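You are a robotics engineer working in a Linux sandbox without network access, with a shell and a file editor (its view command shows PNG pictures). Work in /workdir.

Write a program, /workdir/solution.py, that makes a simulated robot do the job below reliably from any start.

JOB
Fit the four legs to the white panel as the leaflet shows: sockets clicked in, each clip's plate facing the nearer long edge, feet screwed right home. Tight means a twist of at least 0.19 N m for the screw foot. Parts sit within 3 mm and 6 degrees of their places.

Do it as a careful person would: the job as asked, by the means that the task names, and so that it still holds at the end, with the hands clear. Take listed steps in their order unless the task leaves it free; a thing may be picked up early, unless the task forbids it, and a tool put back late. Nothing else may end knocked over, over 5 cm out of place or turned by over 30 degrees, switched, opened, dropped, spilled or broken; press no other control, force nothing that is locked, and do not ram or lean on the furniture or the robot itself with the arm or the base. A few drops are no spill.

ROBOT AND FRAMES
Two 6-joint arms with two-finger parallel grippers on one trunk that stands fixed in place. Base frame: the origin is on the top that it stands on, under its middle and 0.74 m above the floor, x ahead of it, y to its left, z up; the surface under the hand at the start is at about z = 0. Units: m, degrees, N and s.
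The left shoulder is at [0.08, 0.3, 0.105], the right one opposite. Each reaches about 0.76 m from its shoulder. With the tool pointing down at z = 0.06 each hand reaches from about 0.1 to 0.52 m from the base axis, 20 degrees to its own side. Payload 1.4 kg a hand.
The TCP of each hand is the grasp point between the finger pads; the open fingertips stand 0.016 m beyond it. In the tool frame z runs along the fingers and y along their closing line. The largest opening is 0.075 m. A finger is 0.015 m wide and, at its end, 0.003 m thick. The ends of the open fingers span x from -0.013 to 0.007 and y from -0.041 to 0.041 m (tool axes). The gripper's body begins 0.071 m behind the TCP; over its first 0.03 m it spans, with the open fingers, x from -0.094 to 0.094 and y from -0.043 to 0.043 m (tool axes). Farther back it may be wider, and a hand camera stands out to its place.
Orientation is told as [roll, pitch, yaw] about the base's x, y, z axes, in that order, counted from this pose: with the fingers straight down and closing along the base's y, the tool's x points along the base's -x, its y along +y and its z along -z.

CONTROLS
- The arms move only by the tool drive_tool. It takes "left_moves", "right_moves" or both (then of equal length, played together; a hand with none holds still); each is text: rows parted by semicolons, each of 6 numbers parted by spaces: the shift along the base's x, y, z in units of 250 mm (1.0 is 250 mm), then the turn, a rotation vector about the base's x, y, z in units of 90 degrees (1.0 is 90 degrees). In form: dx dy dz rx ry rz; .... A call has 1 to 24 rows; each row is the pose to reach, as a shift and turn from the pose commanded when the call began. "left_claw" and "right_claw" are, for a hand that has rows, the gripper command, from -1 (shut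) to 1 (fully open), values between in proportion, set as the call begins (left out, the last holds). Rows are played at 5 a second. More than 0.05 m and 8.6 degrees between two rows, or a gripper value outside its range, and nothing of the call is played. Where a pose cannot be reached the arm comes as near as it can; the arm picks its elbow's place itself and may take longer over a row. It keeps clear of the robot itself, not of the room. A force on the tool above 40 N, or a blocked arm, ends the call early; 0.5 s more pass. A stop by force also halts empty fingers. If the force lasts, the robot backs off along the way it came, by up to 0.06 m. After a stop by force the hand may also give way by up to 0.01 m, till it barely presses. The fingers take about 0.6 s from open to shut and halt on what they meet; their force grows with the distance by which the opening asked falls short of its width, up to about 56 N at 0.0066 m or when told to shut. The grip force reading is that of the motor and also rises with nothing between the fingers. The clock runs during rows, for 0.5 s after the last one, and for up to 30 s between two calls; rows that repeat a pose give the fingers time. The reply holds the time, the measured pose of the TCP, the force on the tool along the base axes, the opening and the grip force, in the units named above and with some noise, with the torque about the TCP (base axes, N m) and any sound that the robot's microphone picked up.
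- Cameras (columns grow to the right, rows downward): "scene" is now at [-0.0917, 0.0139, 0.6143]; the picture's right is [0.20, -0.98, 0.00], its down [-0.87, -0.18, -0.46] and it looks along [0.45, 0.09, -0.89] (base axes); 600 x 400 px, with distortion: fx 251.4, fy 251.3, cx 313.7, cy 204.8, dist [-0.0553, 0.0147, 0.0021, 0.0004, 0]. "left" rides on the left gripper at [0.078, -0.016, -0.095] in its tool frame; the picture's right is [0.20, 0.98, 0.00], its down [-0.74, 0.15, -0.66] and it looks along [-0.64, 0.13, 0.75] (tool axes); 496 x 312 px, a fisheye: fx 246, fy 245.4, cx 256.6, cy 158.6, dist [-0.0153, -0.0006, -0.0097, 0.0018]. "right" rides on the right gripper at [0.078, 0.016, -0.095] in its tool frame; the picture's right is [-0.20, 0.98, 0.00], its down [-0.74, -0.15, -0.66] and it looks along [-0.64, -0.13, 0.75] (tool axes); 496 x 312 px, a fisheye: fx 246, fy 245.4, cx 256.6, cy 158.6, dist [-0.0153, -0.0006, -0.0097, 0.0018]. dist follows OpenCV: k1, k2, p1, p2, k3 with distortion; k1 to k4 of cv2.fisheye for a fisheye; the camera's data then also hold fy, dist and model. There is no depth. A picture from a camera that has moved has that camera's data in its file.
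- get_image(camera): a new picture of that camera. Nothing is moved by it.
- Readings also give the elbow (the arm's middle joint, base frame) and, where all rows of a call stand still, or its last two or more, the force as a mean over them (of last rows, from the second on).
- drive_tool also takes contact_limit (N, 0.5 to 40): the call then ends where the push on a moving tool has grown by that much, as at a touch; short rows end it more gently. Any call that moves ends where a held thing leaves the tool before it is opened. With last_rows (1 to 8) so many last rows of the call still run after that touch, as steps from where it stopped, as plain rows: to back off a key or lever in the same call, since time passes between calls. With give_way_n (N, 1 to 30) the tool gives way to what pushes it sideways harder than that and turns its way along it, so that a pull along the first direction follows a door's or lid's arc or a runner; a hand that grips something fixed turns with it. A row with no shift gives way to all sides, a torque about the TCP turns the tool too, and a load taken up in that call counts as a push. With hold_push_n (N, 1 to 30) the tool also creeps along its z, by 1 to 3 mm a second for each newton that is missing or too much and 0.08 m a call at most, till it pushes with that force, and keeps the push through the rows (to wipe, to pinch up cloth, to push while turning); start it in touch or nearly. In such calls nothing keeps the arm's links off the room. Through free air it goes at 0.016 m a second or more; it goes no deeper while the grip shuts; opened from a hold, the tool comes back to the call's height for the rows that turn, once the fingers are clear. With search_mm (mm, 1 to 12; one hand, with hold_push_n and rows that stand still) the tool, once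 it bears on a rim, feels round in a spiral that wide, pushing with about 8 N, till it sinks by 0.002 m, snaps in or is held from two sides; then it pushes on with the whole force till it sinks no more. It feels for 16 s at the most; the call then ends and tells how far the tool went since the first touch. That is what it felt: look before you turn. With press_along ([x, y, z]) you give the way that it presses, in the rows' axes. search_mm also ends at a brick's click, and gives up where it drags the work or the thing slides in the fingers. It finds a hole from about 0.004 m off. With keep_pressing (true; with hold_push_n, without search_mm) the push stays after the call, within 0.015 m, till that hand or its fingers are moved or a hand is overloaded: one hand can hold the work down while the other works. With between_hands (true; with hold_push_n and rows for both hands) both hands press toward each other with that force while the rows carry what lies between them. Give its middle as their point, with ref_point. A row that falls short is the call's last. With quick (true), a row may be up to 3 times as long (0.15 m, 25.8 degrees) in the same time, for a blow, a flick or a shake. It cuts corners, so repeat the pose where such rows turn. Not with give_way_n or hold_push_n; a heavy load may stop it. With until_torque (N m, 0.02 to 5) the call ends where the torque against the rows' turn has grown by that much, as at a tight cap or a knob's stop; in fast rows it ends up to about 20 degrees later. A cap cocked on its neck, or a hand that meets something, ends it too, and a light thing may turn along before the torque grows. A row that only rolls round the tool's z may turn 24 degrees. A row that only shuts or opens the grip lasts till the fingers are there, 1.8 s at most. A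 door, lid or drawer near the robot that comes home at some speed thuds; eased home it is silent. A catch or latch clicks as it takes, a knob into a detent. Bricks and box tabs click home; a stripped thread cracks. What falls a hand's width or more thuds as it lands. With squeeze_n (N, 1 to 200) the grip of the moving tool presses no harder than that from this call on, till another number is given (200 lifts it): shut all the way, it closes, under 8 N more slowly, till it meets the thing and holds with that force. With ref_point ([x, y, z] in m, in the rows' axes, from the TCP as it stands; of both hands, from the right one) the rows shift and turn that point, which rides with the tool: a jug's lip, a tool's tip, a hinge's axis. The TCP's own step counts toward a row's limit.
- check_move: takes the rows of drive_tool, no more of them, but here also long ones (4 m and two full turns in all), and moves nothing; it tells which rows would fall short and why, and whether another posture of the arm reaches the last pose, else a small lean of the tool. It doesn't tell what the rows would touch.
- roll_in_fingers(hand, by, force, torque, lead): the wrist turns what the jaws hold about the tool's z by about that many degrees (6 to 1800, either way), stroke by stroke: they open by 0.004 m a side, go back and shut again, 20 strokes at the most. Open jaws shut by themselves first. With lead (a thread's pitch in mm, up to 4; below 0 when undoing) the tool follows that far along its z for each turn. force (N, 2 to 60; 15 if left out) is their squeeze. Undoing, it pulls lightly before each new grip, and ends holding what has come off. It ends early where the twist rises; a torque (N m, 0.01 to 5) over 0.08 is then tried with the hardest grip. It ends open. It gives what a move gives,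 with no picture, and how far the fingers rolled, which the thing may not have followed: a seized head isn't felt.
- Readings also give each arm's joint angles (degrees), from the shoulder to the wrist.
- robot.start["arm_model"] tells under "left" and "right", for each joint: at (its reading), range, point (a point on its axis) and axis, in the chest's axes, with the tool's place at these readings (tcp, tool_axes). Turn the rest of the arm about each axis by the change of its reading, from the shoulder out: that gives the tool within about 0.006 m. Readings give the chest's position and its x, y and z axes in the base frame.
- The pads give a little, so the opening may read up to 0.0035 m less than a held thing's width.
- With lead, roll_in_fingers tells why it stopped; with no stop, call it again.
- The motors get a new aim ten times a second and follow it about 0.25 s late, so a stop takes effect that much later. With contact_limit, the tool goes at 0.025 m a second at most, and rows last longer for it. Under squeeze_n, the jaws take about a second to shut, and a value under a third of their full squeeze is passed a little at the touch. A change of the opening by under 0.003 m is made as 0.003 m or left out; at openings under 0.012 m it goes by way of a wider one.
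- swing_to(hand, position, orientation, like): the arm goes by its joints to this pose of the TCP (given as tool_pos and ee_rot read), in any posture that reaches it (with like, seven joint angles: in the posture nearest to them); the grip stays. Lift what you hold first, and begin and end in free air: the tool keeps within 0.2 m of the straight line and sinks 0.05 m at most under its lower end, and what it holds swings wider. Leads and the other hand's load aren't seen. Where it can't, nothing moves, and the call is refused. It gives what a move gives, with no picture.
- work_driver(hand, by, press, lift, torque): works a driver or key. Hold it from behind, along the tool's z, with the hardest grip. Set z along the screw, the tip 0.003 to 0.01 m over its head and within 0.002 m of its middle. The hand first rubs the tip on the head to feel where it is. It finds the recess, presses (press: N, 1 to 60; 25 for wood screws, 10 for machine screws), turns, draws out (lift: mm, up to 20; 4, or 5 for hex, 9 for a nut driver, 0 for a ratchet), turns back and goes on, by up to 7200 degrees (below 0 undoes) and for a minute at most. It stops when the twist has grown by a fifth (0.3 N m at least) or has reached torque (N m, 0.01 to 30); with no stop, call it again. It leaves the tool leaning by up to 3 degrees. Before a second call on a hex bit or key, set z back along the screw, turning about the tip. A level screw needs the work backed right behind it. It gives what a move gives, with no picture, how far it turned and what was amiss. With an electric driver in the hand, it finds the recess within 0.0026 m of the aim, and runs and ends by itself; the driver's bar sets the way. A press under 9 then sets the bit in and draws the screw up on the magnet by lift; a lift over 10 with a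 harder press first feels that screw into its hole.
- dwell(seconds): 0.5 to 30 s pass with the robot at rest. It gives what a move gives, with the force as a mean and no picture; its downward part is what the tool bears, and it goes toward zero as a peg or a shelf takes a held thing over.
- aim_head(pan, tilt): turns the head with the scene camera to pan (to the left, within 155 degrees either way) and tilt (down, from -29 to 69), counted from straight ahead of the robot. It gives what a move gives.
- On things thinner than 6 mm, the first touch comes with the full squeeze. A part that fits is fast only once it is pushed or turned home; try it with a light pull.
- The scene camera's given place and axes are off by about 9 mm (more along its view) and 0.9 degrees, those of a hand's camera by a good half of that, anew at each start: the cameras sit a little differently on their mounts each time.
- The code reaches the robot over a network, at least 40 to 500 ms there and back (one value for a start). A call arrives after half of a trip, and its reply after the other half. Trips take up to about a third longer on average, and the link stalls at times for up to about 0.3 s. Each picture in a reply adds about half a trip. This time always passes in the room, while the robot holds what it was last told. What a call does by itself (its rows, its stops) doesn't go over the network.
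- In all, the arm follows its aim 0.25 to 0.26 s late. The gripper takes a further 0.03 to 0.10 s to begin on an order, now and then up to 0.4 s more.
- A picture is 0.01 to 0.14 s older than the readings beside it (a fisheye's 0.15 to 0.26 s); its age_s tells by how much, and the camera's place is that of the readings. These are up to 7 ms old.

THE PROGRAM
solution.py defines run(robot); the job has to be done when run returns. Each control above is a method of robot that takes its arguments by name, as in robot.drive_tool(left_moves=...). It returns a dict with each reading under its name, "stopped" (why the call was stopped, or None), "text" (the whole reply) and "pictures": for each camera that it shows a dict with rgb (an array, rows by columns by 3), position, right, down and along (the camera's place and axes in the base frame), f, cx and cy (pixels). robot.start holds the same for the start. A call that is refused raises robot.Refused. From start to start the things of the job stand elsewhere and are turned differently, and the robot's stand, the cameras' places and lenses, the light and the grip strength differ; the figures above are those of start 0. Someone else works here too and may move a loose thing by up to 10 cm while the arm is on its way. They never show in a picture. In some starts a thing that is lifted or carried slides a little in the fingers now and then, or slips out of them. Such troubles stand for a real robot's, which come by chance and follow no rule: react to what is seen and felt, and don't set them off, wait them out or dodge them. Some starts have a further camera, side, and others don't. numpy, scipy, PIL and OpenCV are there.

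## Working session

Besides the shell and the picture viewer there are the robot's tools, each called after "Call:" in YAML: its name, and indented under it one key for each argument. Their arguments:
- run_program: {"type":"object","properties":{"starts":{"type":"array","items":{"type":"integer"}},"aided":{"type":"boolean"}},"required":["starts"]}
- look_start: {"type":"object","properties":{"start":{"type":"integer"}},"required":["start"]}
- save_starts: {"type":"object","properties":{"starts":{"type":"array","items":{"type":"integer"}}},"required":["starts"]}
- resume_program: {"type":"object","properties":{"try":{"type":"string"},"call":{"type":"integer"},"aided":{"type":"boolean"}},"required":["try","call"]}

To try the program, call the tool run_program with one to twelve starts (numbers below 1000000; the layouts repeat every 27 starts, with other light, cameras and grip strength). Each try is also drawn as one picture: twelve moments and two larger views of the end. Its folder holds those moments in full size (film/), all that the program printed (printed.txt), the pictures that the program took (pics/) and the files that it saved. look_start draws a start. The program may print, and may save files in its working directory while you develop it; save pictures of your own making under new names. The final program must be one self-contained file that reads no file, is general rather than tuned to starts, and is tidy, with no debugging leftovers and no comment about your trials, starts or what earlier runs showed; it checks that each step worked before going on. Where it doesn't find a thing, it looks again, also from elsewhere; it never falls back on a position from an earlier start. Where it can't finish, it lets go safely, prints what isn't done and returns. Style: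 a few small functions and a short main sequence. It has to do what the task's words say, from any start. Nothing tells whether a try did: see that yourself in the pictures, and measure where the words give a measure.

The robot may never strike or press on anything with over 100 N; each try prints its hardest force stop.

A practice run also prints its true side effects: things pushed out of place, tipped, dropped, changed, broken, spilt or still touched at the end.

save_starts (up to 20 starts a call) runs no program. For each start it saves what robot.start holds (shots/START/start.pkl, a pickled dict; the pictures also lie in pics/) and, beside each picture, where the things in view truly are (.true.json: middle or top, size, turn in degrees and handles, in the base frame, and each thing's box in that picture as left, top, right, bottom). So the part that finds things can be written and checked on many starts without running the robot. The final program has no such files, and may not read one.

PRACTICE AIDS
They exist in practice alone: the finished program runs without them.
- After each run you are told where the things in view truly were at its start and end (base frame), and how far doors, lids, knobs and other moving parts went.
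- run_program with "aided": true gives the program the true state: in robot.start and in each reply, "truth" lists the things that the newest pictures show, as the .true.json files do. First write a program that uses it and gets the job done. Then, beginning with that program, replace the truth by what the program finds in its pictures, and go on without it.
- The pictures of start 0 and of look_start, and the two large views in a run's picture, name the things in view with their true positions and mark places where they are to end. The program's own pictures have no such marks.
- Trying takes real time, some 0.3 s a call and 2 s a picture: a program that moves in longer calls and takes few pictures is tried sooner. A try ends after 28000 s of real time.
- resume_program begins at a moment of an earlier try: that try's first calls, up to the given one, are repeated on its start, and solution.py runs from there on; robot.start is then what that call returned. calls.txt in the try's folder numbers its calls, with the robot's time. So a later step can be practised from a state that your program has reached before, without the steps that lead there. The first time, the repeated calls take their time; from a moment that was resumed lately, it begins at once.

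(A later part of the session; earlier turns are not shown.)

Call:
run_program:
  starts: [417,418,419,420,421,422,423,424,425,426,427,428]
  aided: true

```text
start 417: the program ran to its end; ended at 812 s after 501 calls; force stops 0; side effects: none; picture: runs/064_start417/film.png
truly, at the start (base frame, m): leg tube middle [0.449, 0.416, 0.048], turned -33.0 degrees; plinth clip middle [0.259, 0.005, 0.035], turned -90.0 degrees; plinth clip middle [0.286, -0.074, 0.039], turned -51.0 degrees; leg tube middle [0.201, 0.629, 0.048], turned 20.0 degrees; plinth clip middle [0.365, -0.084, 0.035], turned 99.0 degrees; leg tube middle [0.014, 0.474, 0.048], turned -21.0 degrees; plinth clip middle [0.259, -0.22, 0.035], turned -90.0 degrees; leg socket middle [0.265, 0.495, 0.034], turned -90.0 degrees; screw foot middle [0.142, 0.07, 0.019], turned 170.0 degrees; leg socket middle [0.414, 0.542, 0.022], turned 130.0 degrees; screw foot middle [0.437, 0.036, 0.019], turned 38.0 degrees; leg socket middle [0.265, 0.645, 0.034], turned -90.0 degrees; screw foot middle [0.172, -0.235, 0.019], turned -4.0 degrees; leg socket middle [0.363, 0.727, 0.034], turned 23.0 degrees; screw foot middle [0.402, -0.272, 0.02], turned 138.0 degrees; leaflet middle [0.608, 0.209, 0.133], turned -84.0 degrees
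truly, at the end (base frame, m): leg tube middle [0.449, 0.416, 0.048], turned -33.0 degrees; plinth clip middle [0.259, 0.005, 0.035], turned -90.0 degrees; leg tube middle [0.185, 0.393, 0.048], turned 39.0 degrees; plinth clip middle [0.286, -0.074, 0.039], turned -51.0 degrees; leg tube middle [0.201, 0.629, 0.048], turned 20.0 degrees; plinth clip middle [0.365, -0.084, 0.035], turned 99.0 degrees; leg tube middle [0.152, 0.337, 0.016], turned 31.0 degrees; plinth clip middle [0.259, -0.22, 0.035], turned -90.0 degrees; leg socket middle [0.265, 0.35, 0.026], turned -115.0 degrees; screw foot middle [0.142, 0.07, 0.019], turned 170.0 degrees; leg socket middle [0.414, 0.542, 0.022], turned 130.0 degrees; screw foot middle [0.437, 0.036, 0.019], turned 38.0 degrees; leg socket middle [0.265, 0.645, 0.034], turned -90.0 degrees; screw foot middle [0.172, -0.235, 0.019], turned -4.0 degrees; leg socket middle [0.363, 0.727, 0.034], turned 23.0 degrees; screw foot middle [0.402, -0.272, 0.02], turned 138.0 degrees
CRASH Failed('no tube can be got to its place')

start 418: the program ran to its end; ended at 749 s after 569 calls; force stops 0; side effects: none; picture: runs/064_start418/film.png
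truly, at the start (base frame, m): leg tube middle [0.271, 0.443, 0.048], turned -108.0 degrees; plinth clip middle [0.344, -0.011, 0.035], turned -109.0 degrees; leg tube middle [0.051, 0.612, 0.048], turned -85.0 degrees; plinth clip middle [0.259, -0.07, 0.035], turned -90.0 degrees; leg tube middle [0.47, 0.805, 0.048], turned -84.0 degrees; plinth clip middle [0.31, -0.131, 0.035], turned -78.0 degrees; leg tube middle [0.059, 0.542, 0.048], turned 137.0 degrees; plinth clip middle [0.275, -0.215, 0.04], turned -48.0 degrees; leg socket middle [0.167, 0.539, 0.02], turned 24.0 degrees; screw foot middle [0.51, -0.189, 0.019], turned -87.0 degrees; leg socket middle [0.265, 0.57, 0.034], turned -90.0 degrees; screw foot middle [0.41, -0.144, 0.02], turned -55.0 degrees; leg socket middle [0.265, 0.72, 0.034], turned 42.0 degrees; screw foot middle [0.151, 0.025, 0.019], turned 101.0 degrees; leg socket middle [0.268, 0.818, 0.02], turned -74.0 degrees; screw foot middle [0.304, -0.322, 0.019], turned 1.0 degrees
truly, at the end (base frame, m): leg tube middle [0.271, 0.443, 0.048], turned -108.0 degrees; plinth clip middle [0.344, -0.011, 0.035], turned -109.0 degrees; leg tube middle [0.051, 0.612, 0.048], turned -85.0 degrees; plinth clip middle [0.259, -0.07, 0.035], turned -90.0 degrees; leg tube middle [0.11, 0.112, 0.016], turned 121.0 degrees; plinth clip middle [0.31, -0.131, 0.035], turned -78.0 degrees; leg tube middle [0.059, 0.542, 0.048], turned 137.0 degrees; plinth clip middle [0.275, -0.215, 0.04], turned -48.0 degrees; leg socket middle [0.167, 0.539, 0.02], turned 24.0 degrees; screw foot middle [0.51, -0.189, 0.019], turned -87.0 degrees; leg socket middle [0.265, 0.35, 0.026], turned -113.0 degrees; screw foot middle [0.41, -0.144, 0.02], turned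 -55.0 degrees; leg socket middle [0.265, 0.72, 0.034], turned 42.0 degrees; screw foot middle [0.151, 0.025, 0.019], turned 101.0 degrees; leg socket middle [0.268, 0.818, 0.02], turned -74.0 degrees; screw foot middle [0.304, -0.322, 0.019], turned 1.0 degrees
CRASH Failed('a tube cannot be grasped')

start 419: the program ran to its end; ended at 270 s after 217 calls; force stops 0; side effects: none; picture: runs/064_start419/film.png
truly, at the start (base frame, m): leg tube middle [0.481, 0.415, 0.048], turned 134.0 degrees; plinth clip middle [0.351, -0.155, 0.035], turned -65.0 degrees; leg tube middle [0.516, 0.673, 0.048], turned -125.0 degrees; plinth clip middle [0.259, -0.17, 0.035], turned -90.0 degrees; leg tube middle [0.452, 0.643, 0.048], turned 153.0 degrees; plinth clip middle [0.289, -0.254, 0.038], turned 62.0 degrees; leg tube middle [0.25, 0.678, 0.048], turned 100.0 degrees; plinth clip middle [0.259, -0.32, 0.035], turned -90.0 degrees; leg socket middle [0.278, 0.33, 0.02], turned -156.0 degrees; screw foot middle [0.404, -0.04, 0.02], turned -114.0 degrees; leg socket middle [0.206, 0.43, 0.022], turned -135.0 degrees; screw foot middle [0.148, -0.336, 0.019], turned 168.0 degrees; leg socket middle [0.265, 0.545, 0.034], turned -90.0 degrees; screw foot middle [0.513, -0.118, 0.019], turned -160.0 degrees; leg socket middle [0.169, 0.625, 0.02], turned 145.0 degrees; screw foot middle [0.341, -0.397, 0.019], turned 52.0 degrees
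truly, at the end (base frame, m): leg tube middle [0.481, 0.415, 0.048], turned 134.0 degrees; plinth clip middle [0.351, -0.155, 0.035], turned -65.0 degrees; plinth clip middle [0.259, -0.17, 0.035], turned -90.0 degrees; plinth clip middle [0.289, -0.254, 0.038], turned 62.0 degrees; leg tube middle [0.25, 0.678, 0.048], turned 100.0 degrees; plinth clip middle [0.259, -0.32, 0.035], turned -90.0 degrees; leg socket middle [0.278, 0.33, 0.02], turned -156.0 degrees; screw foot middle [0.404, -0.04, 0.02], turned -114.0 degrees; screw foot middle [0.148, -0.336, 0.019], turned 168.0 degrees; leg socket middle [0.265, 0.25, 0.026], turned -143.0 degrees; screw foot middle [0.513, -0.118, 0.019], turned -160.0 degrees; leg socket middle [0.169, 0.625, 0.02], turned 145.0 degrees; screw foot middle [0.341, -0.397, 0.019], turned 52.0 degrees; leaflet middle [0.618, 0.148, 0.133], turned -90.0 degrees
CRASH Failed('a tube is no longer where it was')

start 420: the program ran to its end; ended at 650 s after 506 calls; force stops 1, the hardest at 40 N; side effects: none; picture: runs/064_start420/film.png
truly, at the start (base frame, m): leg tube middle [0.242, 0.384, 0.048], turned -23.0 degrees; plinth clip middle [0.317, -0.046, 0.035], turned 116.0 degrees; leg tube middle [0.398, 0.396, 0.048], turned -36.0 degrees; plinth clip middle [0.281, -0.13, 0.035], turned -97.0 degrees; leg tube middle [0.393, 0.49, 0.048], turned -151.0 degrees; plinth clip middle [0.21, -0.153, 0.038], turned 0.0 degrees; leg tube middle [0.428, 0.623, 0.048], turned -9.0 degrees; plinth clip middle [0.209, -0.27, 0.035], turned -90.0 degrees; leg socket middle [0.15, 0.447, 0.021], turned -100.0 degrees; screw foot middle [0.024, -0.163, 0.019], turned -64.0 degrees; leg socket middle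 [0.215, 0.52, 0.034], turned -90.0 degrees; screw foot middle [-0.02, 0.123, 0.019], turned -45.0 degrees; leg socket middle [0.122, 0.573, 0.02], turned -171.0 degrees; screw foot middle [0.311, -0.348, 0.019], turned 118.0 degrees; leg socket middle [0.15, 0.701, 0.021], turned 120.0 degrees; screw foot middle [0.472, -0.216, 0.019], turned 138.0 degrees
truly, at the end (base frame, m): leg tube middle [0.242, 0.384, 0.048], turned -23.0 degrees; plinth clip middle [0.317, -0.046, 0.035], turned 116.0 degrees; leg tube middle [0.398, 0.396, 0.048], turned -36.0 degrees; plinth clip middle [0.281, -0.13, 0.035], turned -97.0 degrees; leg tube middle [0.273, 0.262, 0.066], turned -151.0 degrees; plinth clip middle [0.21, -0.153, 0.038], turned 0.0 degrees; leg tube middle [0.428, 0.623, 0.048], turned -9.0 degrees; plinth clip middle [0.209, -0.27, 0.035], turned -90.0 degrees; leg socket middle [0.15, 0.447, 0.021], turned -100.0 degrees; screw foot middle [0.024, -0.163, 0.019], turned -64.0 degrees; leg socket middle [0.215, 0.1, 0.026], turned 157.0 degrees; screw foot middle [-0.02, 0.123, 0.019], turned -45.0 degrees; leg socket middle [0.122, 0.573, 0.02], turned -171.0 degrees; screw foot middle [0.311, -0.348, 0.019], turned 118.0 degrees; leg socket middle [0.15, 0.701, 0.021], turned 120.0 degrees; screw foot middle [0.472, -0.216, 0.019], turned 138.0 degrees
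CRASH Failed('no tube can be got to its place')

start 421: the program ran to its end; ended at 775 s after 509 calls; force stops 0; side effects: none; picture: runs/064_start421/film.png
truly, at the start (base frame, m): leg tube middle [0.042, 0.571, 0.048], turned -125.0 degrees; plinth clip middle [0.259, -0.095, 0.035], turned -90.0 degrees; leg tube middle [0.554, 0.44, 0.048], turned -113.0 degrees; plinth clip middle [0.287, -0.161, 0.038], turned 104.0 degrees; leg tube middle [0.452, 0.695, 0.048], turned -72.0 degrees; plinth clip middle [0.242, -0.243, 0.038], turned 0.0 degrees; leg tube middle [0.324, 0.715, 0.048], turned 35.0 degrees; plinth clip middle [0.309, -0.319, 0.035], turned -29.0 degrees; leg socket middle [0.191, 0.433, 0.02], turned 76.0 degrees; screw foot middle [0.408, -0.033, 0.019], turned -177.0 degrees; leg socket middle [0.265, 0.47, 0.034], turned -90.0 degrees; screw foot middle [0.206, -0.351, 0.02], turned 104.0 degrees; leg socket middle [0.157, 0.541, 0.02], turned 79.0 degrees; screw foot middle [0.159, -0.067, 0.019], turned -99.0 degrees; leg socket middle [0.225, 0.706, 0.02], turned 170.0 degrees; screw foot middle [0.301, -0.43, 0.019], turned 15.0 degrees
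truly, at the end (base frame, m): leg tube middle [0.266, 0.25, 0.071], turned 155.0 degrees; plinth clip middle [0.259, -0.095, 0.035], turned -90.0 degrees; leg tube middle [0.554, 0.44, 0.048], turned -113.0 degrees; plinth clip middle [0.287, -0.161, 0.038], turned 104.0 degrees; leg tube middle [0.452, 0.695, 0.048], turned -72.0 degrees; plinth clip middle [0.242, -0.243, 0.038], turned 0.0 degrees; leg tube middle [0.324, 0.715, 0.048], turned 35.0 degrees; plinth clip middle [0.309, -0.319, 0.035], turned -29.0 degrees; leg socket middle [0.191, 0.433, 0.02], turned 76.0 degrees; screw foot middle [0.408, -0.033, 0.019], turned -177.0 degrees; leg socket middle [0.265, 0.25, 0.026], turned -122.0 degrees; screw foot middle [0.206, -0.351, 0.02], turned 104.0 degrees; screw foot middle [0.159, -0.067, 0.019], turned -99.0 degrees; screw foot middle [0.301, -0.43, 0.019], turned 15.0 degrees; leaflet middle [0.647, 0.138, 0.133], turned -86.0 degrees
done

start 422: the program ran to its end; ended at 867 s after 572 calls; force stops 0; side effects: none; picture: runs/064_start422/film.png
truly, at the start (base frame, m): leg tube middle [0.476, 0.363, 0.048], turned 44.0 degrees; plinth clip middle [0.259, -0.145, 0.035], turned -90.0 degrees; leg tube middle [0.073, 0.506, 0.048], turned -152.0 degrees; plinth clip middle [0.262, -0.221, 0.035], turned -88.0 degrees; leg tube middle [0.514, 0.519, 0.048], turned -113.0 degrees; plinth clip middle [0.261, -0.294, 0.035], turned -93.0 degrees; leg tube middle [0.411, 0.464, 0.048], turned 156.0 degrees; plinth clip middle [0.259, -0.37, 0.035], turned -90.0 degrees; leg socket middle [0.196, 0.331, 0.02], turned 39.0 degrees; screw foot middle [0.43, -0.176, 0.019], turned 26.0 degrees; leg socket middle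 [0.205, 0.417, 0.022], turned -118.0 degrees; screw foot middle [0.424, -0.34, 0.019], turned 76.0 degrees; leg socket middle [0.265, 0.495, 0.034], turned -90.0 degrees; screw foot middle [0.148, -0.085, 0.019], turned 98.0 degrees; screw foot middle [0.154, -0.248, 0.019], turned -148.0 degrees; leaflet middle [0.642, 0.066, 0.133], turned -72.0 degrees
truly, at the end (base frame, m): leg tube middle [0.478, 0.363, 0.048], turned 43.0 degrees; plinth clip middle [0.259, -0.145, 0.035], turned -90.0 degrees; leg tube middle [0.073, 0.506, 0.048], turned -152.0 degrees; plinth clip middle [0.262, -0.221, 0.035], turned -88.0 degrees; leg tube middle [0.513, 0.516, 0.016], turned 60.0 degrees; plinth clip middle [0.261, -0.294, 0.035], turned -93.0 degrees; leg tube middle [0.411, 0.464, 0.048], turned 156.0 degrees; plinth clip middle [0.259, -0.37, 0.035], turned -90.0 degrees; leg socket middle [0.196, 0.331, 0.02], turned 39.0 degrees; screw foot middle [0.43, -0.176, 0.019], turned 26.0 degrees; leg socket middle [0.205, 0.417, 0.022], turned -118.0 degrees; screw foot middle [0.424, -0.34, 0.019], turned 76.0 degrees; leg socket middle [0.265, 0.2, 0.026], turned -162.0 degrees; screw foot middle [0.148, -0.085, 0.019], turned 98.0 degrees; screw foot middle [0.154, -0.248, 0.019], turned -148.0 degrees
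CRASH Failed('a tube cannot be grasped')

start 423: the program ran to its end; ended at 707 s after 503 calls; force stops 0; side effects: none; picture: runs/064_start423/film.png
truly, at the start (base frame, m): leg tube middle [0.087, 0.67, 0.048], turned 141.0 degrees; plinth clip middle [0.331, -0.039, 0.035], turned -22.0 degrees; leg tube middle [0.413, 0.797, 0.048], turned -116.0 degrees; plinth clip middle [0.259, -0.12, 0.035], turned -90.0 degrees; leg tube middle [0.24, 0.772, 0.048], turned -102.0 degrees; plinth clip middle [0.296, -0.186, 0.038], turned -63.0 degrees; leg tube middle [0.494, 0.493, 0.048], turned -9.0 degrees; plinth clip middle [0.259, -0.27, 0.035], turned -90.0 degrees; leg socket middle [0.225, 0.392, 0.022], turned -135.0 degrees; screw foot middle [0.388, -0.376, 0.019], turned 84.0 degrees; leg socket middle [0.265, 0.52, 0.034], turned -90.0 degrees; screw foot middle [0.424, -0.158, 0.019], turned -113.0 degrees; leg socket middle [0.172, 0.552, 0.02], turned 127.0 degrees; screw foot middle [0.455, 0.013, 0.019], turned -42.0 degrees; leg socket middle [0.265, 0.67, 0.034], turned -90.0 degrees; screw foot middle [0.102, 0.03, 0.019], turned -38.0 degrees
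truly, at the end (base frame, m): leg tube middle [0.087, 0.67, 0.048], turned 141.0 degrees; plinth clip middle [0.331, -0.039, 0.035], turned -22.0 degrees; leg tube middle [0.413, 0.797, 0.048], turned -116.0 degrees; plinth clip middle [0.259, -0.12, 0.035], turned -90.0 degrees; leg tube middle [0.24, 0.772, 0.048], turned -102.0 degrees; plinth clip middle [0.296, -0.186, 0.038], turned -63.0 degrees; leg tube middle [0.551, 0.349, 0.016], turned 177.0 degrees; plinth clip middle [0.259, -0.27, 0.035], turned -90.0 degrees; leg socket middle [0.225, 0.392, 0.022], turned -135.0 degrees; screw foot middle [0.388, -0.376, 0.019], turned 84.0 degrees; leg socket middle [0.265, 0.3, 0.026], turned -115.0 degrees; screw foot middle [0.424, -0.158, 0.019], turned -113.0 degrees; leg socket middle [0.172, 0.552, 0.02], turned 127.0 degrees; screw foot middle [0.455, 0.013, 0.019], turned -42.0 degrees; leg socket middle [0.265, 0.67, 0.034], turned -90.0 degrees; screw foot middle [0.102, 0.03, 0.019], turned -38.0 degrees
CRASH Failed('no tube can be got to its place')

start 424: the program ran to its end; ended at 704 s after 556 calls; force stops 0; side effects: none; picture: runs/064_start424/film.png
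truly, at the start (base frame, m): leg tube middle [0.447, 0.491, 0.048], turned -123.0 degrees; plinth clip middle [0.382, -0.023, 0.035], turned 115.0 degrees; leg tube middle [0.355, 0.57, 0.048], turned -90.0 degrees; plinth clip middle [0.259, -0.07, 0.035], turned -90.0 degrees; leg tube middle [0.121, 0.439, 0.048], turned 42.0 degrees; plinth clip middle [0.259, -0.145, 0.035], turned -90.0 degrees; leg tube middle [0.142, 0.578, 0.048], turned 159.0 degrees; plinth clip middle [0.333, -0.217, 0.035], turned 81.0 degrees; leg socket middle [0.207, 0.462, 0.022], turned -13.0 degrees; screw foot middle [0.089, 0.083, 0.019], turned 73.0 degrees; leg socket middle [0.265, 0.57, 0.034], turned -90.0 degrees; screw foot middle [0.11, -0.176, 0.019], turned -20.0 degrees; leg socket middle [0.265, 0.645, 0.034], turned -90.0 degrees; screw foot middle [0.467, 0.041, 0.019], turned 81.0 degrees; leg socket middle [0.274, 0.789, 0.02], turned -145.0 degrees; screw foot middle [0.164, -0.08, 0.019], turned -86.0 degrees
truly, at the end (base frame, m): leg tube middle [0.136, 0.145, 0.016], turned 59.0 degrees; plinth clip middle [0.382, -0.023, 0.035], turned 115.0 degrees; leg tube middle [0.355, 0.57, 0.048], turned -90.0 degrees; plinth clip middle [0.259, -0.07, 0.035], turned -90.0 degrees; leg tube middle [0.121, 0.439, 0.048], turned 42.0 degrees; plinth clip middle [0.259, -0.145, 0.035], turned -90.0 degrees; leg tube middle [0.142, 0.578, 0.048], turned 159.0 degrees; plinth clip middle [0.333, -0.217, 0.035], turned 81.0 degrees; leg socket middle [0.207, 0.462, 0.022], turned -13.0 degrees; screw foot middle [0.089, 0.083, 0.019], turned 73.0 degrees; leg socket middle [0.265, 0.57, 0.034], turned -90.0 degrees; screw foot middle [0.11, -0.176, 0.019], turned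 -20.0 degrees; leg socket middle [0.265, 0.35, 0.026], turned -122.0 degrees; screw foot middle [0.467, 0.041, 0.019], turned 81.0 degrees; leg socket middle [0.274, 0.789, 0.02], turned -145.0 degrees; screw foot middle [0.164, -0.08, 0.019], turned -86.0 degrees
CRASH Failed('no tube can be got to its place')

start 425: the program ran to its end; ended at 646 s after 509 calls; force stops 0; side effects: legs leg2 on the floor; picture: runs/064_start425/film.png
truly, at the start (base frame, m): leg tube middle [0.216, 0.331, 0.048], turned -8.0 degrees; plinth clip middle [0.259, -0.095, 0.035], turned -90.0 degrees; leg tube middle [0.411, 0.411, 0.048], turned 6.0 degrees; plinth clip middle [0.259, -0.17, 0.035], turned -90.0 degrees; leg tube middle [0.335, 0.713, 0.048], turned 110.0 degrees; plinth clip middle [0.259, -0.245, 0.035], turned -90.0 degrees; leg tube middle [0.411, 0.645, 0.048], turned -113.0 degrees; plinth clip middle [0.321, -0.307, 0.035], turned 180.0 degrees; leg socket middle [0.307, 0.351, 0.033], turned 130.0 degrees; screw foot middle [0.371, -0.016, 0.019], turned 99.0 degrees; leg socket middle [0.171, 0.469, 0.02], turned -106.0 degrees; screw foot middle [0.223, -0.388, 0.019], turned -67.0 degrees; leg socket middle [0.17, 0.579, 0.02], turned 116.0 degrees; screw foot middle [0.429, -0.342, 0.019], turned 52.0 degrees; leg socket middle [0.232, 0.682, 0.021], turned -176.0 degrees; screw foot middle [0.151, -0.107, 0.019], turned -12.0 degrees
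truly, at the end (base frame, m): leg tube middle [0.216, 0.331, 0.048], turned -8.0 degrees; plinth clip middle [0.259, -0.095, 0.035], turned -90.0 degrees; leg tube middle [0.411, 0.411, 0.048], turned 6.0 degrees; plinth clip middle [0.259, -0.17, 0.035], turned -90.0 degrees; plinth clip middle [0.259, -0.245, 0.035], turned -90.0 degrees; leg tube middle [0.411, 0.645, 0.048], turned -113.0 degrees; plinth clip middle [0.321, -0.307, 0.035], turned 180.0 degrees; leg socket middle [0.265, 0.25, 0.026], turned 149.0 degrees; screw foot middle [0.371, -0.016, 0.019], turned 99.0 degrees; leg socket middle [0.171, 0.469, 0.02], turned -106.0 degrees; screw foot middle [0.223, -0.388, 0.019], turned -67.0 degrees; leg socket middle [0.17, 0.579, 0.02], turned 116.0 degrees; screw foot middle [0.429, -0.342, 0.019], turned 52.0 degrees; leg socket middle [0.232, 0.682, 0.021], turned -176.0 degrees; screw foot middle [0.151, -0.107, 0.019], turned -12.0 degrees
CRASH Failed('no tube can be got to its place')

start 426: the program ran to its end; ended at 940 s after 647 calls; force stops 0; side effects: none; picture: runs/064_start426/film.png
truly, at the start (base frame, m): leg tube middle [0.419, 0.579, 0.048], turned -65.0 degrees; plinth clip middle [0.209, -0.045, 0.035], turned -90.0 degrees; leg tube middle [0.112, 0.397, 0.048], turned 84.0 degrees; plinth clip middle [0.244, -0.116, 0.038], turned -149.0 degrees; leg tube middle [0.277, 0.727, 0.048], turned -31.0 degrees; plinth clip middle [0.209, -0.195, 0.035], turned -90.0 degrees; leg tube middle [0.217, 0.763, 0.048], turned 122.0 degrees; plinth clip middle [0.291, -0.268, 0.035], turned 66.0 degrees; leg socket middle [0.364, 0.412, 0.022], turned 80.0 degrees; screw foot middle [0.19, 0.032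, 0.019], turned -75.0 degrees; leg socket middle [0.215, 0.52, 0.034], turned -90.0 degrees; screw foot middle [0.377, -0.244, 0.019], turned 61.0 degrees; leg socket middle [0.215, 0.595, 0.034], turned -90.0 degrees; leg socket middle [0.151, 0.675, 0.021], turned 60.0 degrees; screw foot middle [0.104, 0.005, 0.019], turned -105.0 degrees; leaflet middle [0.584, 0.287, 0.133], turned -73.0 degrees
truly, at the end (base frame, m): plinth clip middle [0.209, -0.045, 0.035], turned -90.0 degrees; leg tube middle [0.112, 0.397, 0.048], turned 84.0 degrees; plinth clip middle [0.244, -0.116, 0.038], turned -149.0 degrees; plinth clip middle [0.209, -0.195, 0.035], turned -90.0 degrees; leg tube middle [0.215, 0.1, 0.071], turned -161.0 degrees; plinth clip middle [0.291, -0.268, 0.035], turned 66.0 degrees; screw foot middle [0.19, 0.032, 0.019], turned -75.0 degrees; leg socket middle [0.215, 0.1, 0.026], turned 166.0 degrees; screw foot middle [0.377, -0.244, 0.019], turned 61.0 degrees; leg socket middle [0.215, 0.595, 0.034], turned -90.0 degrees; screw foot middle [0.145, -0.366, 0.019], turned 75.0 degrees; leg socket middle [0.151, 0.675, 0.021], turned 60.0 degrees; screw foot middle [0.104, 0.005, 0.019], turned -105.0 degrees; leaflet middle [0.584, 0.287, 0.133], turned -73.0 degrees
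done

start 427: the program ran to its end; ended at 771 s after 509 calls; force stops 0; side effects: none; picture: runs/064_start427/film.png
truly, at the start (base frame, m): leg tube middle [0.551, 0.442, 0.048], turned 93.0 degrees; plinth clip middle [0.259, 0.005, 0.035], turned -90.0 degrees; leg tube middle [0.168, 0.509, 0.048], turned 114.0 degrees; plinth clip middle [0.261, -0.069, 0.035], turned -87.0 degrees; leg tube middle [0.386, 0.436, 0.048], turned -42.0 degrees; plinth clip middle [0.278, -0.136, 0.038], turned 155.0 degrees; leg tube middle [0.564, 0.716, 0.048], turned -162.0 degrees; plinth clip middle [0.317, -0.211, 0.035], turned -82.0 degrees; leg socket middle [0.265, 0.495, 0.034], turned -90.0 degrees; screw foot middle [0.448, -0.104, 0.019], turned 22.0 degrees; leg socket middle [0.192, 0.603, 0.02], turned 168.0 degrees; screw foot middle [0.305, 0.083, 0.02], turned -27.0 degrees; leg socket middle [0.193, 0.695, 0.02], turned -127.0 degrees; screw foot middle [0.479, 0.038, 0.019], turned 141.0 degrees; leg socket middle [0.316, 0.811, 0.02], turned 119.0 degrees; screw foot middle [0.102, 0.045, 0.019], turned 33.0 degrees
truly, at the end (base frame, m): leg tube middle [0.551, 0.442, 0.048], turned 93.0 degrees; plinth clip middle [0.259, 0.005, 0.035], turned -90.0 degrees; leg tube middle [0.168, 0.509, 0.048], turned 114.0 degrees; plinth clip middle [0.261, -0.069, 0.035], turned -87.0 degrees; leg tube middle [0.386, 0.436, 0.048], turned -43.0 degrees; plinth clip middle [0.278, -0.136, 0.038], turned 155.0 degrees; leg tube middle [0.387, 0.478, 0.074], turned -161.0 degrees; plinth clip middle [0.317, -0.211, 0.035], turned -82.0 degrees; leg socket middle [0.265, 0.35, 0.026], turned -110.0 degrees; screw foot middle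 [0.448, -0.104, 0.019], turned 22.0 degrees; leg socket middle [0.192, 0.603, 0.02], turned 168.0 degrees; screw foot middle [0.305, 0.083, 0.02], turned -27.0 degrees; leg socket middle [0.193, 0.695, 0.02], turned -127.0 degrees; screw foot middle [0.479, 0.038, 0.019], turned 141.0 degrees; leg socket middle [0.316, 0.811, 0.02], turned 119.0 degrees; screw foot middle [0.102, 0.045, 0.019], turned 33.0 degrees
CRASH Failed('no tube can be got to its place')

start 428: the program ran to its end; ended at 647 s after 507 calls; force stops 0; side effects: none; picture: runs/064_start428/film.png
truly, at the start (base frame, m): leg tube middle [0.459, 0.35, 0.048], turned 72.0 degrees; plinth clip middle [0.259, -0.095, 0.035], turned -90.0 degrees; leg tube middle [0.301, 0.341, 0.048], turned -77.0 degrees; plinth clip middle [0.232, -0.161, 0.036], turned 14.0 degrees; leg tube middle [0.179, 0.303, 0.048], turned -105.0 degrees; plinth clip middle [0.259, -0.245, 0.035], turned -90.0 degrees; leg tube middle [0.499, 0.52, 0.048], turned -35.0 degrees; plinth clip middle [0.259, -0.32, 0.035], turned -90.0 degrees; screw foot middle [0.553, -0.151, 0.019], turned 28.0 degrees; leg socket middle [0.16, 0.502, 0.02], turned 137.0 degrees; screw foot middle [0.192, -0.021, 0.019], turned -1.0 degrees; leg socket middle [0.171, 0.592, 0.02], turned 105.0 degrees; screw foot middle [0.234, -0.402, 0.019], turned 141.0 degrees; leg socket middle [0.209, 0.688, 0.02], turned 83.0 degrees; screw foot middle [0.06, -0.122, 0.019], turned -77.0 degrees; leaflet middle [0.603, 0.223, 0.133], turned -90.0 degrees
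truly, at the end (base frame, m): leg tube middle [0.46, 0.349, 0.048], turned 72.0 degrees; plinth clip middle [0.259, -0.095, 0.035], turned -90.0 degrees; leg tube middle [0.301, 0.341, 0.048], turned -77.0 degrees; plinth clip middle [0.232, -0.161, 0.036], turned 14.0 degrees; leg tube middle [0.179, 0.303, 0.048], turned -105.0 degrees; plinth clip middle [0.259, -0.245, 0.035], turned -90.0 degrees; leg tube middle [0.425, 0.362, 0.016], turned -50.0 degrees; plinth clip middle [0.259, -0.32, 0.035], turned -90.0 degrees; leg socket middle [0.152, 0.381, 0.02], turned 85.0 degrees; screw foot middle [0.553, -0.151, 0.019], turned 28.0 degrees; leg socket middle [0.16, 0.502, 0.02], turned 137.0 degrees; screw foot middle [0.192, -0.021, 0.019], turned -1.0 degrees; leg socket middle [0.265, 0.25, 0.026], turned 34.0 degrees; screw foot middle [0.234, -0.402, 0.019], turned 141.0 degrees; leg socket middle [0.209, 0.688, 0.02], turned 83.0 degrees; screw foot middle [0.06, -0.122, 0.019], turned -77.0 degrees
CRASH Failed('no tube can be got to its place')
```

```bash
cd /workdir; for s in 417 418 420 421 422 423 424 426 427 428; do echo "== $s"; awk '/DROPPED/{p=1} p' runs/064_start$s/log.txt | grep -v "site\|^   [a-z]* \[\|fits\|CHECKP\|survey$\|CRASH\|^  File\|^    \|^$\|^solution\|^Failed\|^sol" | awk '/grasp lean/{if(g++%4)next} 1' | cut -c1-170 | head -24; done
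```

```text
== 417
229 DROPPED [0.0907 0.4373 0.1636]
320 ends -0.1623 0.09001 [ 0.5  -0.87 -0.02]
321 truth [([0.152, 0.337, 0.016], 90)]
321 FAILED no tube can be got to its place
404 ends -0.2302 0 [-0.01 -1.   -0.02]
405 FAILED no tube can be got to its place
500 ends -0.1646 -0.09656 [ 0.49 -0.87 -0.03]
501 FAILED no tube can be got to its place
<run_path>.Failed: no tube can be got to its place
== 418
243 DROPPED [0.3362 0.5503 0.1658]
334 ends 0 0.1049 [-0.97  0.24  0.02]
335 truth [([0.513, 0.577, 0.016], 90)]
335 FAILED no tube can be got to its place
418 ends 0 0.1488 [-0.97  0.24  0.02]
419 move tube leg None risk 51.47 left [0.52   0.5786 0.0137] (array([0.0684, 0.096 , 0.016 ]), array([0.9, 0.5, 0. ]))
421   grasp lean 305 risk 51.47 [32. 55. 51. 49. 22. 42.]
424   look 0.7871 [0.515 0.577 0.017] tilt 88 | ok off [2 0 1] tilt 90 yaw -104
427   look 0.7737 [0.516 0.577 0.017] tilt 88 | ok off [2 0 1] tilt 90 yaw -104
430   look 0.754 [0.516 0.577 0.017] tilt 89 | ok off [3 0 1] tilt 90 yaw -104
443   shut [ 0.9 -0.2  0.9] [ 0.3 -0.6 -0.8] 30.7
448   load [ 0.4  0.2 -0.1] [0.2 0.2 0.2] 30.7 [0.514 0.576 0.059] tilt 91 | ok off [ 3 -1  1] tilt 90 yaw -105
448   carry risk 5.141 [-67. -20. 136.  60.  35.  82.]
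451   load [-0.3 -0.   0.3] [-0.2  1.1 -0.3] 30.7 [0.112 0.12  0.061] tilt 88 | ok off [4 0 1] tilt 88 yaw 123
458   down [-0.5  0.8  0.3] [0.6 2.8 9.2]
464 move tube leg None risk 15.34 left [0.1089 0.1211 0.0165] (array([ 0.13, -0.12,  0.  ]), array([0., 0., 1.]))
465   grasp lean 65 risk 15.34 [-30.  -0. 139.  56.  21. -57.]
469   look 0.7364 [0.112 0.112 0.016] tilt 94 | ok off [2 0 0] tilt 90 yaw 121
469 FAILED a tube cannot be grasped
563 ends 0 0.3845 [ 0.86  0.51 -0.  ]
564 move tube leg None risk 21.13 left [0.1123 0.1119 0.0144] (array([ 0.13, -0.12,  0.  ]), array([0., 0., 1.]))
569   look 0.7919 [0.112 0.113 0.016] tilt 94 | ok off [2 1 0] tilt 90 yaw 121
569 FAILED a tube cannot be grasped
<run_path>.Failed: a tube cannot be grasped
== 420
228 DROPPED [0.2897 0.2877 0.1702]
319 ends -0.04239 -0.3093 [-0.01  1.   -0.01]
320 truth []
320 FAILED no tube can be got to its place
406 ends 0 0 [ 0.36 -0.93  0.12]
407 move tube leg None risk 14.47 right [ 0.0205 -0.54    0.0238] (array([0.11, 0.  , 0.  ]), array([0., 0., 1.]))
408   grasp lean 65 risk 14.47 [-87.  28.  97.  71.  11. -15.]
409 !! drive_tool stopped in row 21 (right hand): the force on the tool passed its limit at 40 N (the readings are from after the stop); the commanded pose is now the mea
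410 FAILED the right arm was stopped on its way
505 ends -0.5622 0.02757 [-0.14  0.95 -0.28]
506 FAILED no tube can be got to its place
<run_path>.Failed: no tube can be got to its place
== 421
236 DROPPED [0.0559 0.5078 0.1685]
327 ends 0.02848 0 [-0.27  0.96  0.  ]
328 truth [([0.06, 0.612, 0.016], 90)]
328 move tube leg None risk 27.38 left [0.0413 0.6142 0.0166] (array([0.13, 0.08, 0.  ]), array([0., 0., 1.]))
330   grasp lean -55 risk 27.38 [ 83. -15. 145.  13. -16. -13.]
333   look 0.7424 [0.039 0.615 0.019] tilt 90 | ok off [-20   3   3] tilt 90 yaw -165
336   look 0.727 [0.039 0.615 0.019] tilt 90 | ok off [-21   3   3] tilt 90 yaw -165
339   look 0.6845 [0.039 0.614 0.019] tilt 90 | ok off [-21   2   3] tilt 90 yaw -165
344   shut [-0.2 -0.  -0.7] [-0.7 -0.  -1.9] 30.8
349   load [ 0.3 -1.8 -1.9] [ 0.1 -0.1  0.2] 30.8 [0.041 0.614 0.068] tilt 90 | ok off [-20   0   4] tilt 89 yaw -166
349   carry risk 1.617 [-33.   1. 127.  74.  50. -56.]
352   load [-0.5  0.8  1. ] [-0.2  0.3 -0.4] 30.4 [0.132 0.08  0.092] tilt 1 | ok off [-4 -1  1] tilt 177 yaw 96
360   down [-1.9 -0.3  0.2] [-0.6 -0.3  2.8]
366 move tube leg 3 risk 0.1672 left [0.1273 0.0796 0.0482] direct
367   grasp lean 20 risk 0.1672 [-74. -18. 126.  48.  -0.  -1.]
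370   look 0.6978 [0.125 0.079 0.05 ] tilt 1 | ok off [-5 -2  2] tilt 180 yaw 97
373   look 0.7168 [0.125 0.08  0.05 ] tilt 1 | ok off [-5 -2  2] tilt 180 yaw 97
376   look 0.7104 [0.125 0.08  0.05 ] tilt 0 | ok off [-5 -1  2] tilt 180 yaw 97
385   shut [-0.   0.6  0.6] [-0.   0.7  0.5] 30.4
390   load [-0.3 -0.5  0.1] [ 0.4 -0.6 -0.1] 30.4 [0.127 0.08  0.095] tilt 1 | ok off [-5  0  2] tilt 180 yaw 97
390   carry risk 0.1127 [-15. -23. 111.  69.  -2.   0.]
393   load [ 0.3  0.2 -0.3] [-0.1 -0.   0. ] 30.4 [0.252 0.252 0.125] tilt 1 | ok off [-11   4   1] tilt 179 yaw 154
393   under [0.255 0.254 0.027] tilt 0 | ok off [-10   4   0] tilt 1 yaw -122
393   mouth 0.7179 [0.8 0.4 1. ]
== 422
231 DROPPED [0.3949 0.4029 0.1664]
322 ends 0 0.5536 [-0.57 -0.82 -0.01]
323 truth [([0.441, 0.298, 0.016], 90)]
323 move tube leg None risk 44.56 left [0.4419 0.3017 0.0146] (array([0.5553, 0.4991, 0.0184]), array([-0.9,  0.5,  0. ]))
325   grasp lean 305 risk 44.56 [ -2.  19. 110.  28. -25. -52.]
328   look 0.5251 [0.441 0.302 0.017] tilt 91 | ok off [0 4 1] tilt 90 yaw 145
331   look 0.5215 [0.441 0.302 0.017] tilt 91 | ok off [0 4 1] tilt 90 yaw 145
334   look 0.5214 [0.441 0.302 0.017] tilt 91 | ok off [0 4 1] tilt 90 yaw 145
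339   shut [0.5 0.4 0.6] [1.3 0.8 0.3] 30.9
344   load [0.1 0.5 0.4] [-0.2  0.6 -0.3] 30.9 [0.442 0.301 0.06 ] tilt 91 | ok off [0 3 1] tilt 90 yaw 145
344   carry risk 2.385 [29. 48. 51. 61. 32. 54.]
347   load [-0.2  0.1 -0. ] [-0.  -0.1 -0. ] 30.9 [0.513 0.523 0.063] tilt 89 | ok off [0 2 2] tilt 90 yaw 60
356   down [ 0.9  0.2 -0.3] [-0.3 -0.8  4. ]
362 move tube leg None risk 13.73 left [0.5151 0.523  0.0185] (array([0.11, 0.  , 0.  ]), array([0., 0., 1.]))
363   grasp lean 60 risk 13.73 [  45.   40.   84.   46.   31. -107.]
367   look 0.7012 [0.512 0.519 0.016] tilt 91 | ok off [-1  3  0] tilt 90 yaw 60
370   look 0.6653 [0.511 0.519 0.018] tilt 91 | ok off [-2  3  2] tilt 90 yaw 60
373   look 0.6428 [0.511 0.519 0.016] tilt 91 | ok off [-2  3  0] tilt 90 yaw 60
378   met 0.4909 0.5619 0.01008 [-3.   3.7  7.5]
378 FAILED the fingers met something at a tube
458 ends 0 0.07624 [-0.87  0.49  0.01]
459 move tube leg None risk 21.22 left [0.5117 0.5235 0.0161] (array([0.11, 0.  , 0.  ]), array([0., 0., 1.]))
461   grasp lean 60 risk 21.22 [  44.   36.   92.   38.   28. -107.]
464   look 0.7338 [0.512 0.519 0.018] tilt 92 | ok off [-1  3  2] tilt 90 yaw 60
== 423
228 DROPPED [0.407  0.4378 0.1659]
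322 ends 0.1011 0 [ 0.1   0.99 -0.02]
323 truth [([0.551, 0.349, 0.016], 90)]
323 FAILED no tube can be got to its place
406 ends 0.1436 0 [ 0.11  0.99 -0.04]
407 FAILED no tube can be got to its place
502 ends 0.1293 0 [ 0.11  0.99 -0.04]
503 FAILED no tube can be got to its place
<run_path>.Failed: no tube can be got to its place
== 424
235 DROPPED [0.3835 0.4892 0.1618]
326 ends -0.06618 0 [ 0.93  0.37 -0.02]
327 truth [([0.468, 0.518, 0.016], 90)]
327 FAILED no tube can be got to its place
413 ends -0.1135 0 [ 0.93  0.37 -0.03]
414 move tube leg None risk 53.62 left [0.457  0.5288 0.0133] (array([0.0884, 0.164 , 0.016 ]), array([ 0.9, -0.5,  0. ]))
416   grasp lean -265 risk 53.62 [31. 43. 69. 63.  6.  7.]
419   look 0.9212 [0.457 0.528 0.016] tilt 91 | ok off [-11  10   0] tilt 90 yaw 110
422   look 0.929 [0.457 0.528 0.016] tilt 91 | ok off [-11  10   0] tilt 90 yaw 110
425   look 0.9194 [0.457 0.528 0.016] tilt 91 | ok off [-11  10   0] tilt 90 yaw 110
436   shut [ 0.1 -0.2  1.7] [-0.5  0.3  3.2] 30.9
441   load [0.1 1.  0.3] [ 0.  -1.   0.5] 30.9 [0.457 0.53  0.064] tilt 90 | ok off [-10  11   0] tilt 90 yaw 110
441   carry risk 1.858 [-70. -24. 135.  63.  -2. -42.]
444   load [-0.2 -0.1 -0. ] [-0.   0.5 -0.2] 30.9 [0.133 0.139 0.06 ] tilt 91 | ok off [-4  2  0] tilt 90 yaw 60
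452   down [-0.2  1.3 -0.2] [ 1.3 -0.9  8.1]
458 move tube leg None risk 17.43 left [0.1293 0.1412 0.0158] (array([0.436 , 0.5017, 0.0004]), array([0., 0., 1.]))
459   grasp lean 65 risk 17.43 [-51.  22. 112.  67.   9. -21.]
462   look 0.795 [0.128 0.148 0.018] tilt 94 | ok off [-8  3  2] tilt 90 yaw 59
462 FAILED a tube cannot be grasped
555 ends -0.2061 0.03608 [ 0.02 -1.    0.03]
556 FAILED no tube can be got to its place
<run_path>.Failed: no tube can be got to its place
== 426
233 DROPPED [0.2163 0.6544 0.1691]
327 ends 0.07922 0 [ 0.11  0.99 -0.01]
328 truth [([0.221, 0.791, 0.016], 90)]
328 move tube leg None risk 51.86 left [0.2458 0.7944 0.0171] (array([0.086 , 0.0584, 0.016 ]), array([0.5, 0.9, 0. ]))
330   grasp lean 305 risk 51.86 [ 68.  49.  65.  39. -11. -13.]
333   look 0.5993 [0.242 0.797 0.021] tilt 88 | ok off [21  6  5] tilt 90 yaw -6
336   look 0.5895 [0.243 0.797 0.023] tilt 89 | ok off [22  6  7] tilt 90 yaw -6
339   look 0.5852 [0.242 0.796 0.023] tilt 89 | ok off [21  5  7] tilt 90 yaw -6
350   shut [0.5 1.8 1.8] [0.8 3.  4.9] 30.6
353   load [-1.2  0.8 -1.5] [-0.8  0.6 -1.1] 30.6 [0.242 0.793 0.031] tilt 89 | ok off [22  4 10] tilt 91 yaw -7
353   carry risk 2.096 [-70. -24. 139.  45.  26.  44.]
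357   load [ 0.2 -0.5 -1. ] [ 0.4 -0.7  0.5] 30.6 [0.112 0.102 0.06 ] tilt 90 | ok off [17 -4  0] tilt 89 yaw 152
365   down [ 0.6 -2.9 -0.5] [0.  1.2 5.4]
371 move tube leg None risk 17.77 left [0.1101 0.0965 0.0153] (array([0.241 , 0.767 , 0.0067]), array([0., 0., 1.]))
372   grasp lean 65 risk 17.77 [-30. -20. 155.  50.  24. -90.]
376   look 0.8231 [0.11  0.099 0.016] tilt 93 | ok off [17 -1  0] tilt 90 yaw 151
376 FAILED a tube cannot be grasped
461 ends -0.05653 0.0603 [-0.49 -0.87 -0.04]
462 move tube leg None risk 62.12 left [0.1128 0.1    0.0111] (array([ 0.0684, -0.124 ,  0.016 ]), array([0.9, 0.5, 0. ]))
468   look 0.8327 [0.111 0.096 0.013] tilt 91 | ok off [18 -4 -2] tilt 90 yaw 151
471   look 0.8075 [0.111 0.096 0.013] tilt 91 | ok off [18 -4 -2] tilt 90 yaw 151
474   look 0.7943 [0.11  0.097 0.013] tilt 91 | ok off [17 -3 -2] tilt 90 yaw 151
474   grasp lean -275 risk 61.01 [-77.  -1. 131.  61.  -3.  42.]
482   shut [ 0.1 -0.3 -0.9] [ 0.1 -0.1 -0.9] 30.6
== 427
234 DROPPED [0.3523 0.5422 0.1759]
325 ends 0.09442 -0.2594 [-0.05  1.   -0.02]
326 truth []
326 FAILED no tube can be got to its place
415 ends -0.3901 -0.1918 [-0.15  0.96 -0.23]
416 FAILED no tube can be got to its place
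508 ends -0.24 -0.163 [-0.04  1.    0.  ]
509 FAILED no tube can be got to its place
<run_path>.Failed: no tube can be got to its place
== 428
229 DROPPED [0.3841 0.4466 0.1619]
320 ends -0.09133 0.001157 [ 0.01 -1.   -0.02]
321 truth [([0.425, 0.362, 0.016], 90)]
321 FAILED no tube can be got to its place
410 ends -0.04276 -0.2563 [-0.02  1.    0.  ]
411 FAILED no tube can be got to its place
506 ends 0.08618 -0.1086 [-0.1   0.98 -0.15]
507 FAILED no tube can be got to its place
<run_path>.Failed: no tube can be got to its place
```

```bash
cd /workdir; ls; cat mk.sh; wc -l src/*.py src_062/*.py; diff -rq src src_062
```

```text
an1.py
bot0.py
cal1.py
cal2.py
cal3.py
cal4.py
cal5.py
cal6.py
cal7.py
cal8.py
cal9.py
cal_0.pkl
cal_26.pkl
cal_8.pkl
e1.py
e2.py
ed.py
exp1.py
exp2.py
exp3.py
geo1.py
kin0.py
lg.sh
lib0.py
loose_0.pkl
loose_12.pkl
loose_17.pkl
loose_5.pkl
mk.sh
mock.py
o0.txt
o1.txt
off.py
old
p.out
p.py
p1.txt
p2.txt
pics
pw.py
runs
selfs_in.pkl
selfx.npy
sh.py
shots
sm.sh
solution.py
src
src_032
src_038b
src_044
src_048
src_055
src_059
src_062
start0
t1.py
t10.py
t100.py
t101.py
t102.py
t103.py
t104.py
t105.py
t106.py
t11.py
t12.py
t13.py
t14.py
t15.py
t16.py
t17.py
t18.py
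t19.py
t2.py
t20.py
t21.py
t22.py
t23.py
t24.py
t25.py
t26.py
t27.py
t28.py
t29.py
t3.py
t30.py
t31.py
t32.py
t33.py
t34.py
t4.py
t40.py
t41.py
t42.py
t43.py
t44.py
t5.py
t50.py
t51.py
t52.py
t53.py
t54.py
t55.py
t56.py
t57.py
t58.py
t59.py
t6.py
t60.py
t61.py
t62.py
t63.py
t64.py
t65.py
t66.py
t67.py
t68.py
t69.py
t7.py
t70.py
t71.py
t72.py
t73.py
t74.py
t75.py
t76.py
t77.py
t78.py
t79.py
t8.py
t80.py
t81.py
t82.py
t83.py
t84.py
t85.py
t86.py
t87.py
t88.py
t89.py
t9.py
t90.pkl
t90.py
t91.py
t92.py
t93.py
t94.py
t95.py
t96.py
t97.py
t98.py
t99.py
tip1.py
tools.py
tr.py
tr2.py
v
ways.pkl
x1.py
x10.py
x11.py
x12.py
x13.py
x14.py
x15.py
x16.py
x17.py
x18.py
x19.py
x2.py
x20.py
x21.py
x22.py
x23.py
x24.py
x25.py
x26.py
x27.py
x28.py
x29.py
x3.py
x30.py
x31.py
x32.py
x4.py
x5.py
x6.py
x7.py
x7a.py
x8.py
x9.py
x9a.py
xs.py
#!/bin/bash
cd /workdir; cat src/[a-y]_*.py src/z_debug.py "$@" > solution.py; python -c "import solution"
   118 src/a_geom.py
    76 src/b_view.py
   169 src/c_arm.py
   112 src/d_room.py
   152 src/e_cal.py
   161 src/f_parts.py
    93 src/g_grasp.py
   115 src/h_survey.py
    88 src/i_bench.py
    96 src/j_plan.py
   169 src/k_carry.py
   144 src/l_fit.py
   165 src/m_screw.py
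    69 src/y_main.py
    61 src/z_debug.py
   118 src_062/a_geom.py
    76 src_062/b_view.py
   169 src_062/c_arm.py
   112 src_062/d_room.py
   152 src_062/e_cal.py
   160 src_062/f_parts.py
    93 src_062/g_grasp.py
    92 src_062/h_survey.py
    88 src_062/i_bench.py
    84 src_062/j_plan.py
   169 src_062/k_carry.py
   144 src_062/l_fit.py
   165 src_062/m_screw.py
    69 src_062/y_main.py
    61 src_062/z_debug.py
  3540 total
Files src/f_parts.py and src_062/f_parts.py differ
Files src/g_grasp.py and src_062/g_grasp.py differ
Files src/h_survey.py and src_062/h_survey.py differ
Files src/j_plan.py and src_062/j_plan.py differ
Files src/k_carry.py and src_062/k_carry.py differ
Files src/l_fit.py and src_062/l_fit.py differ
```

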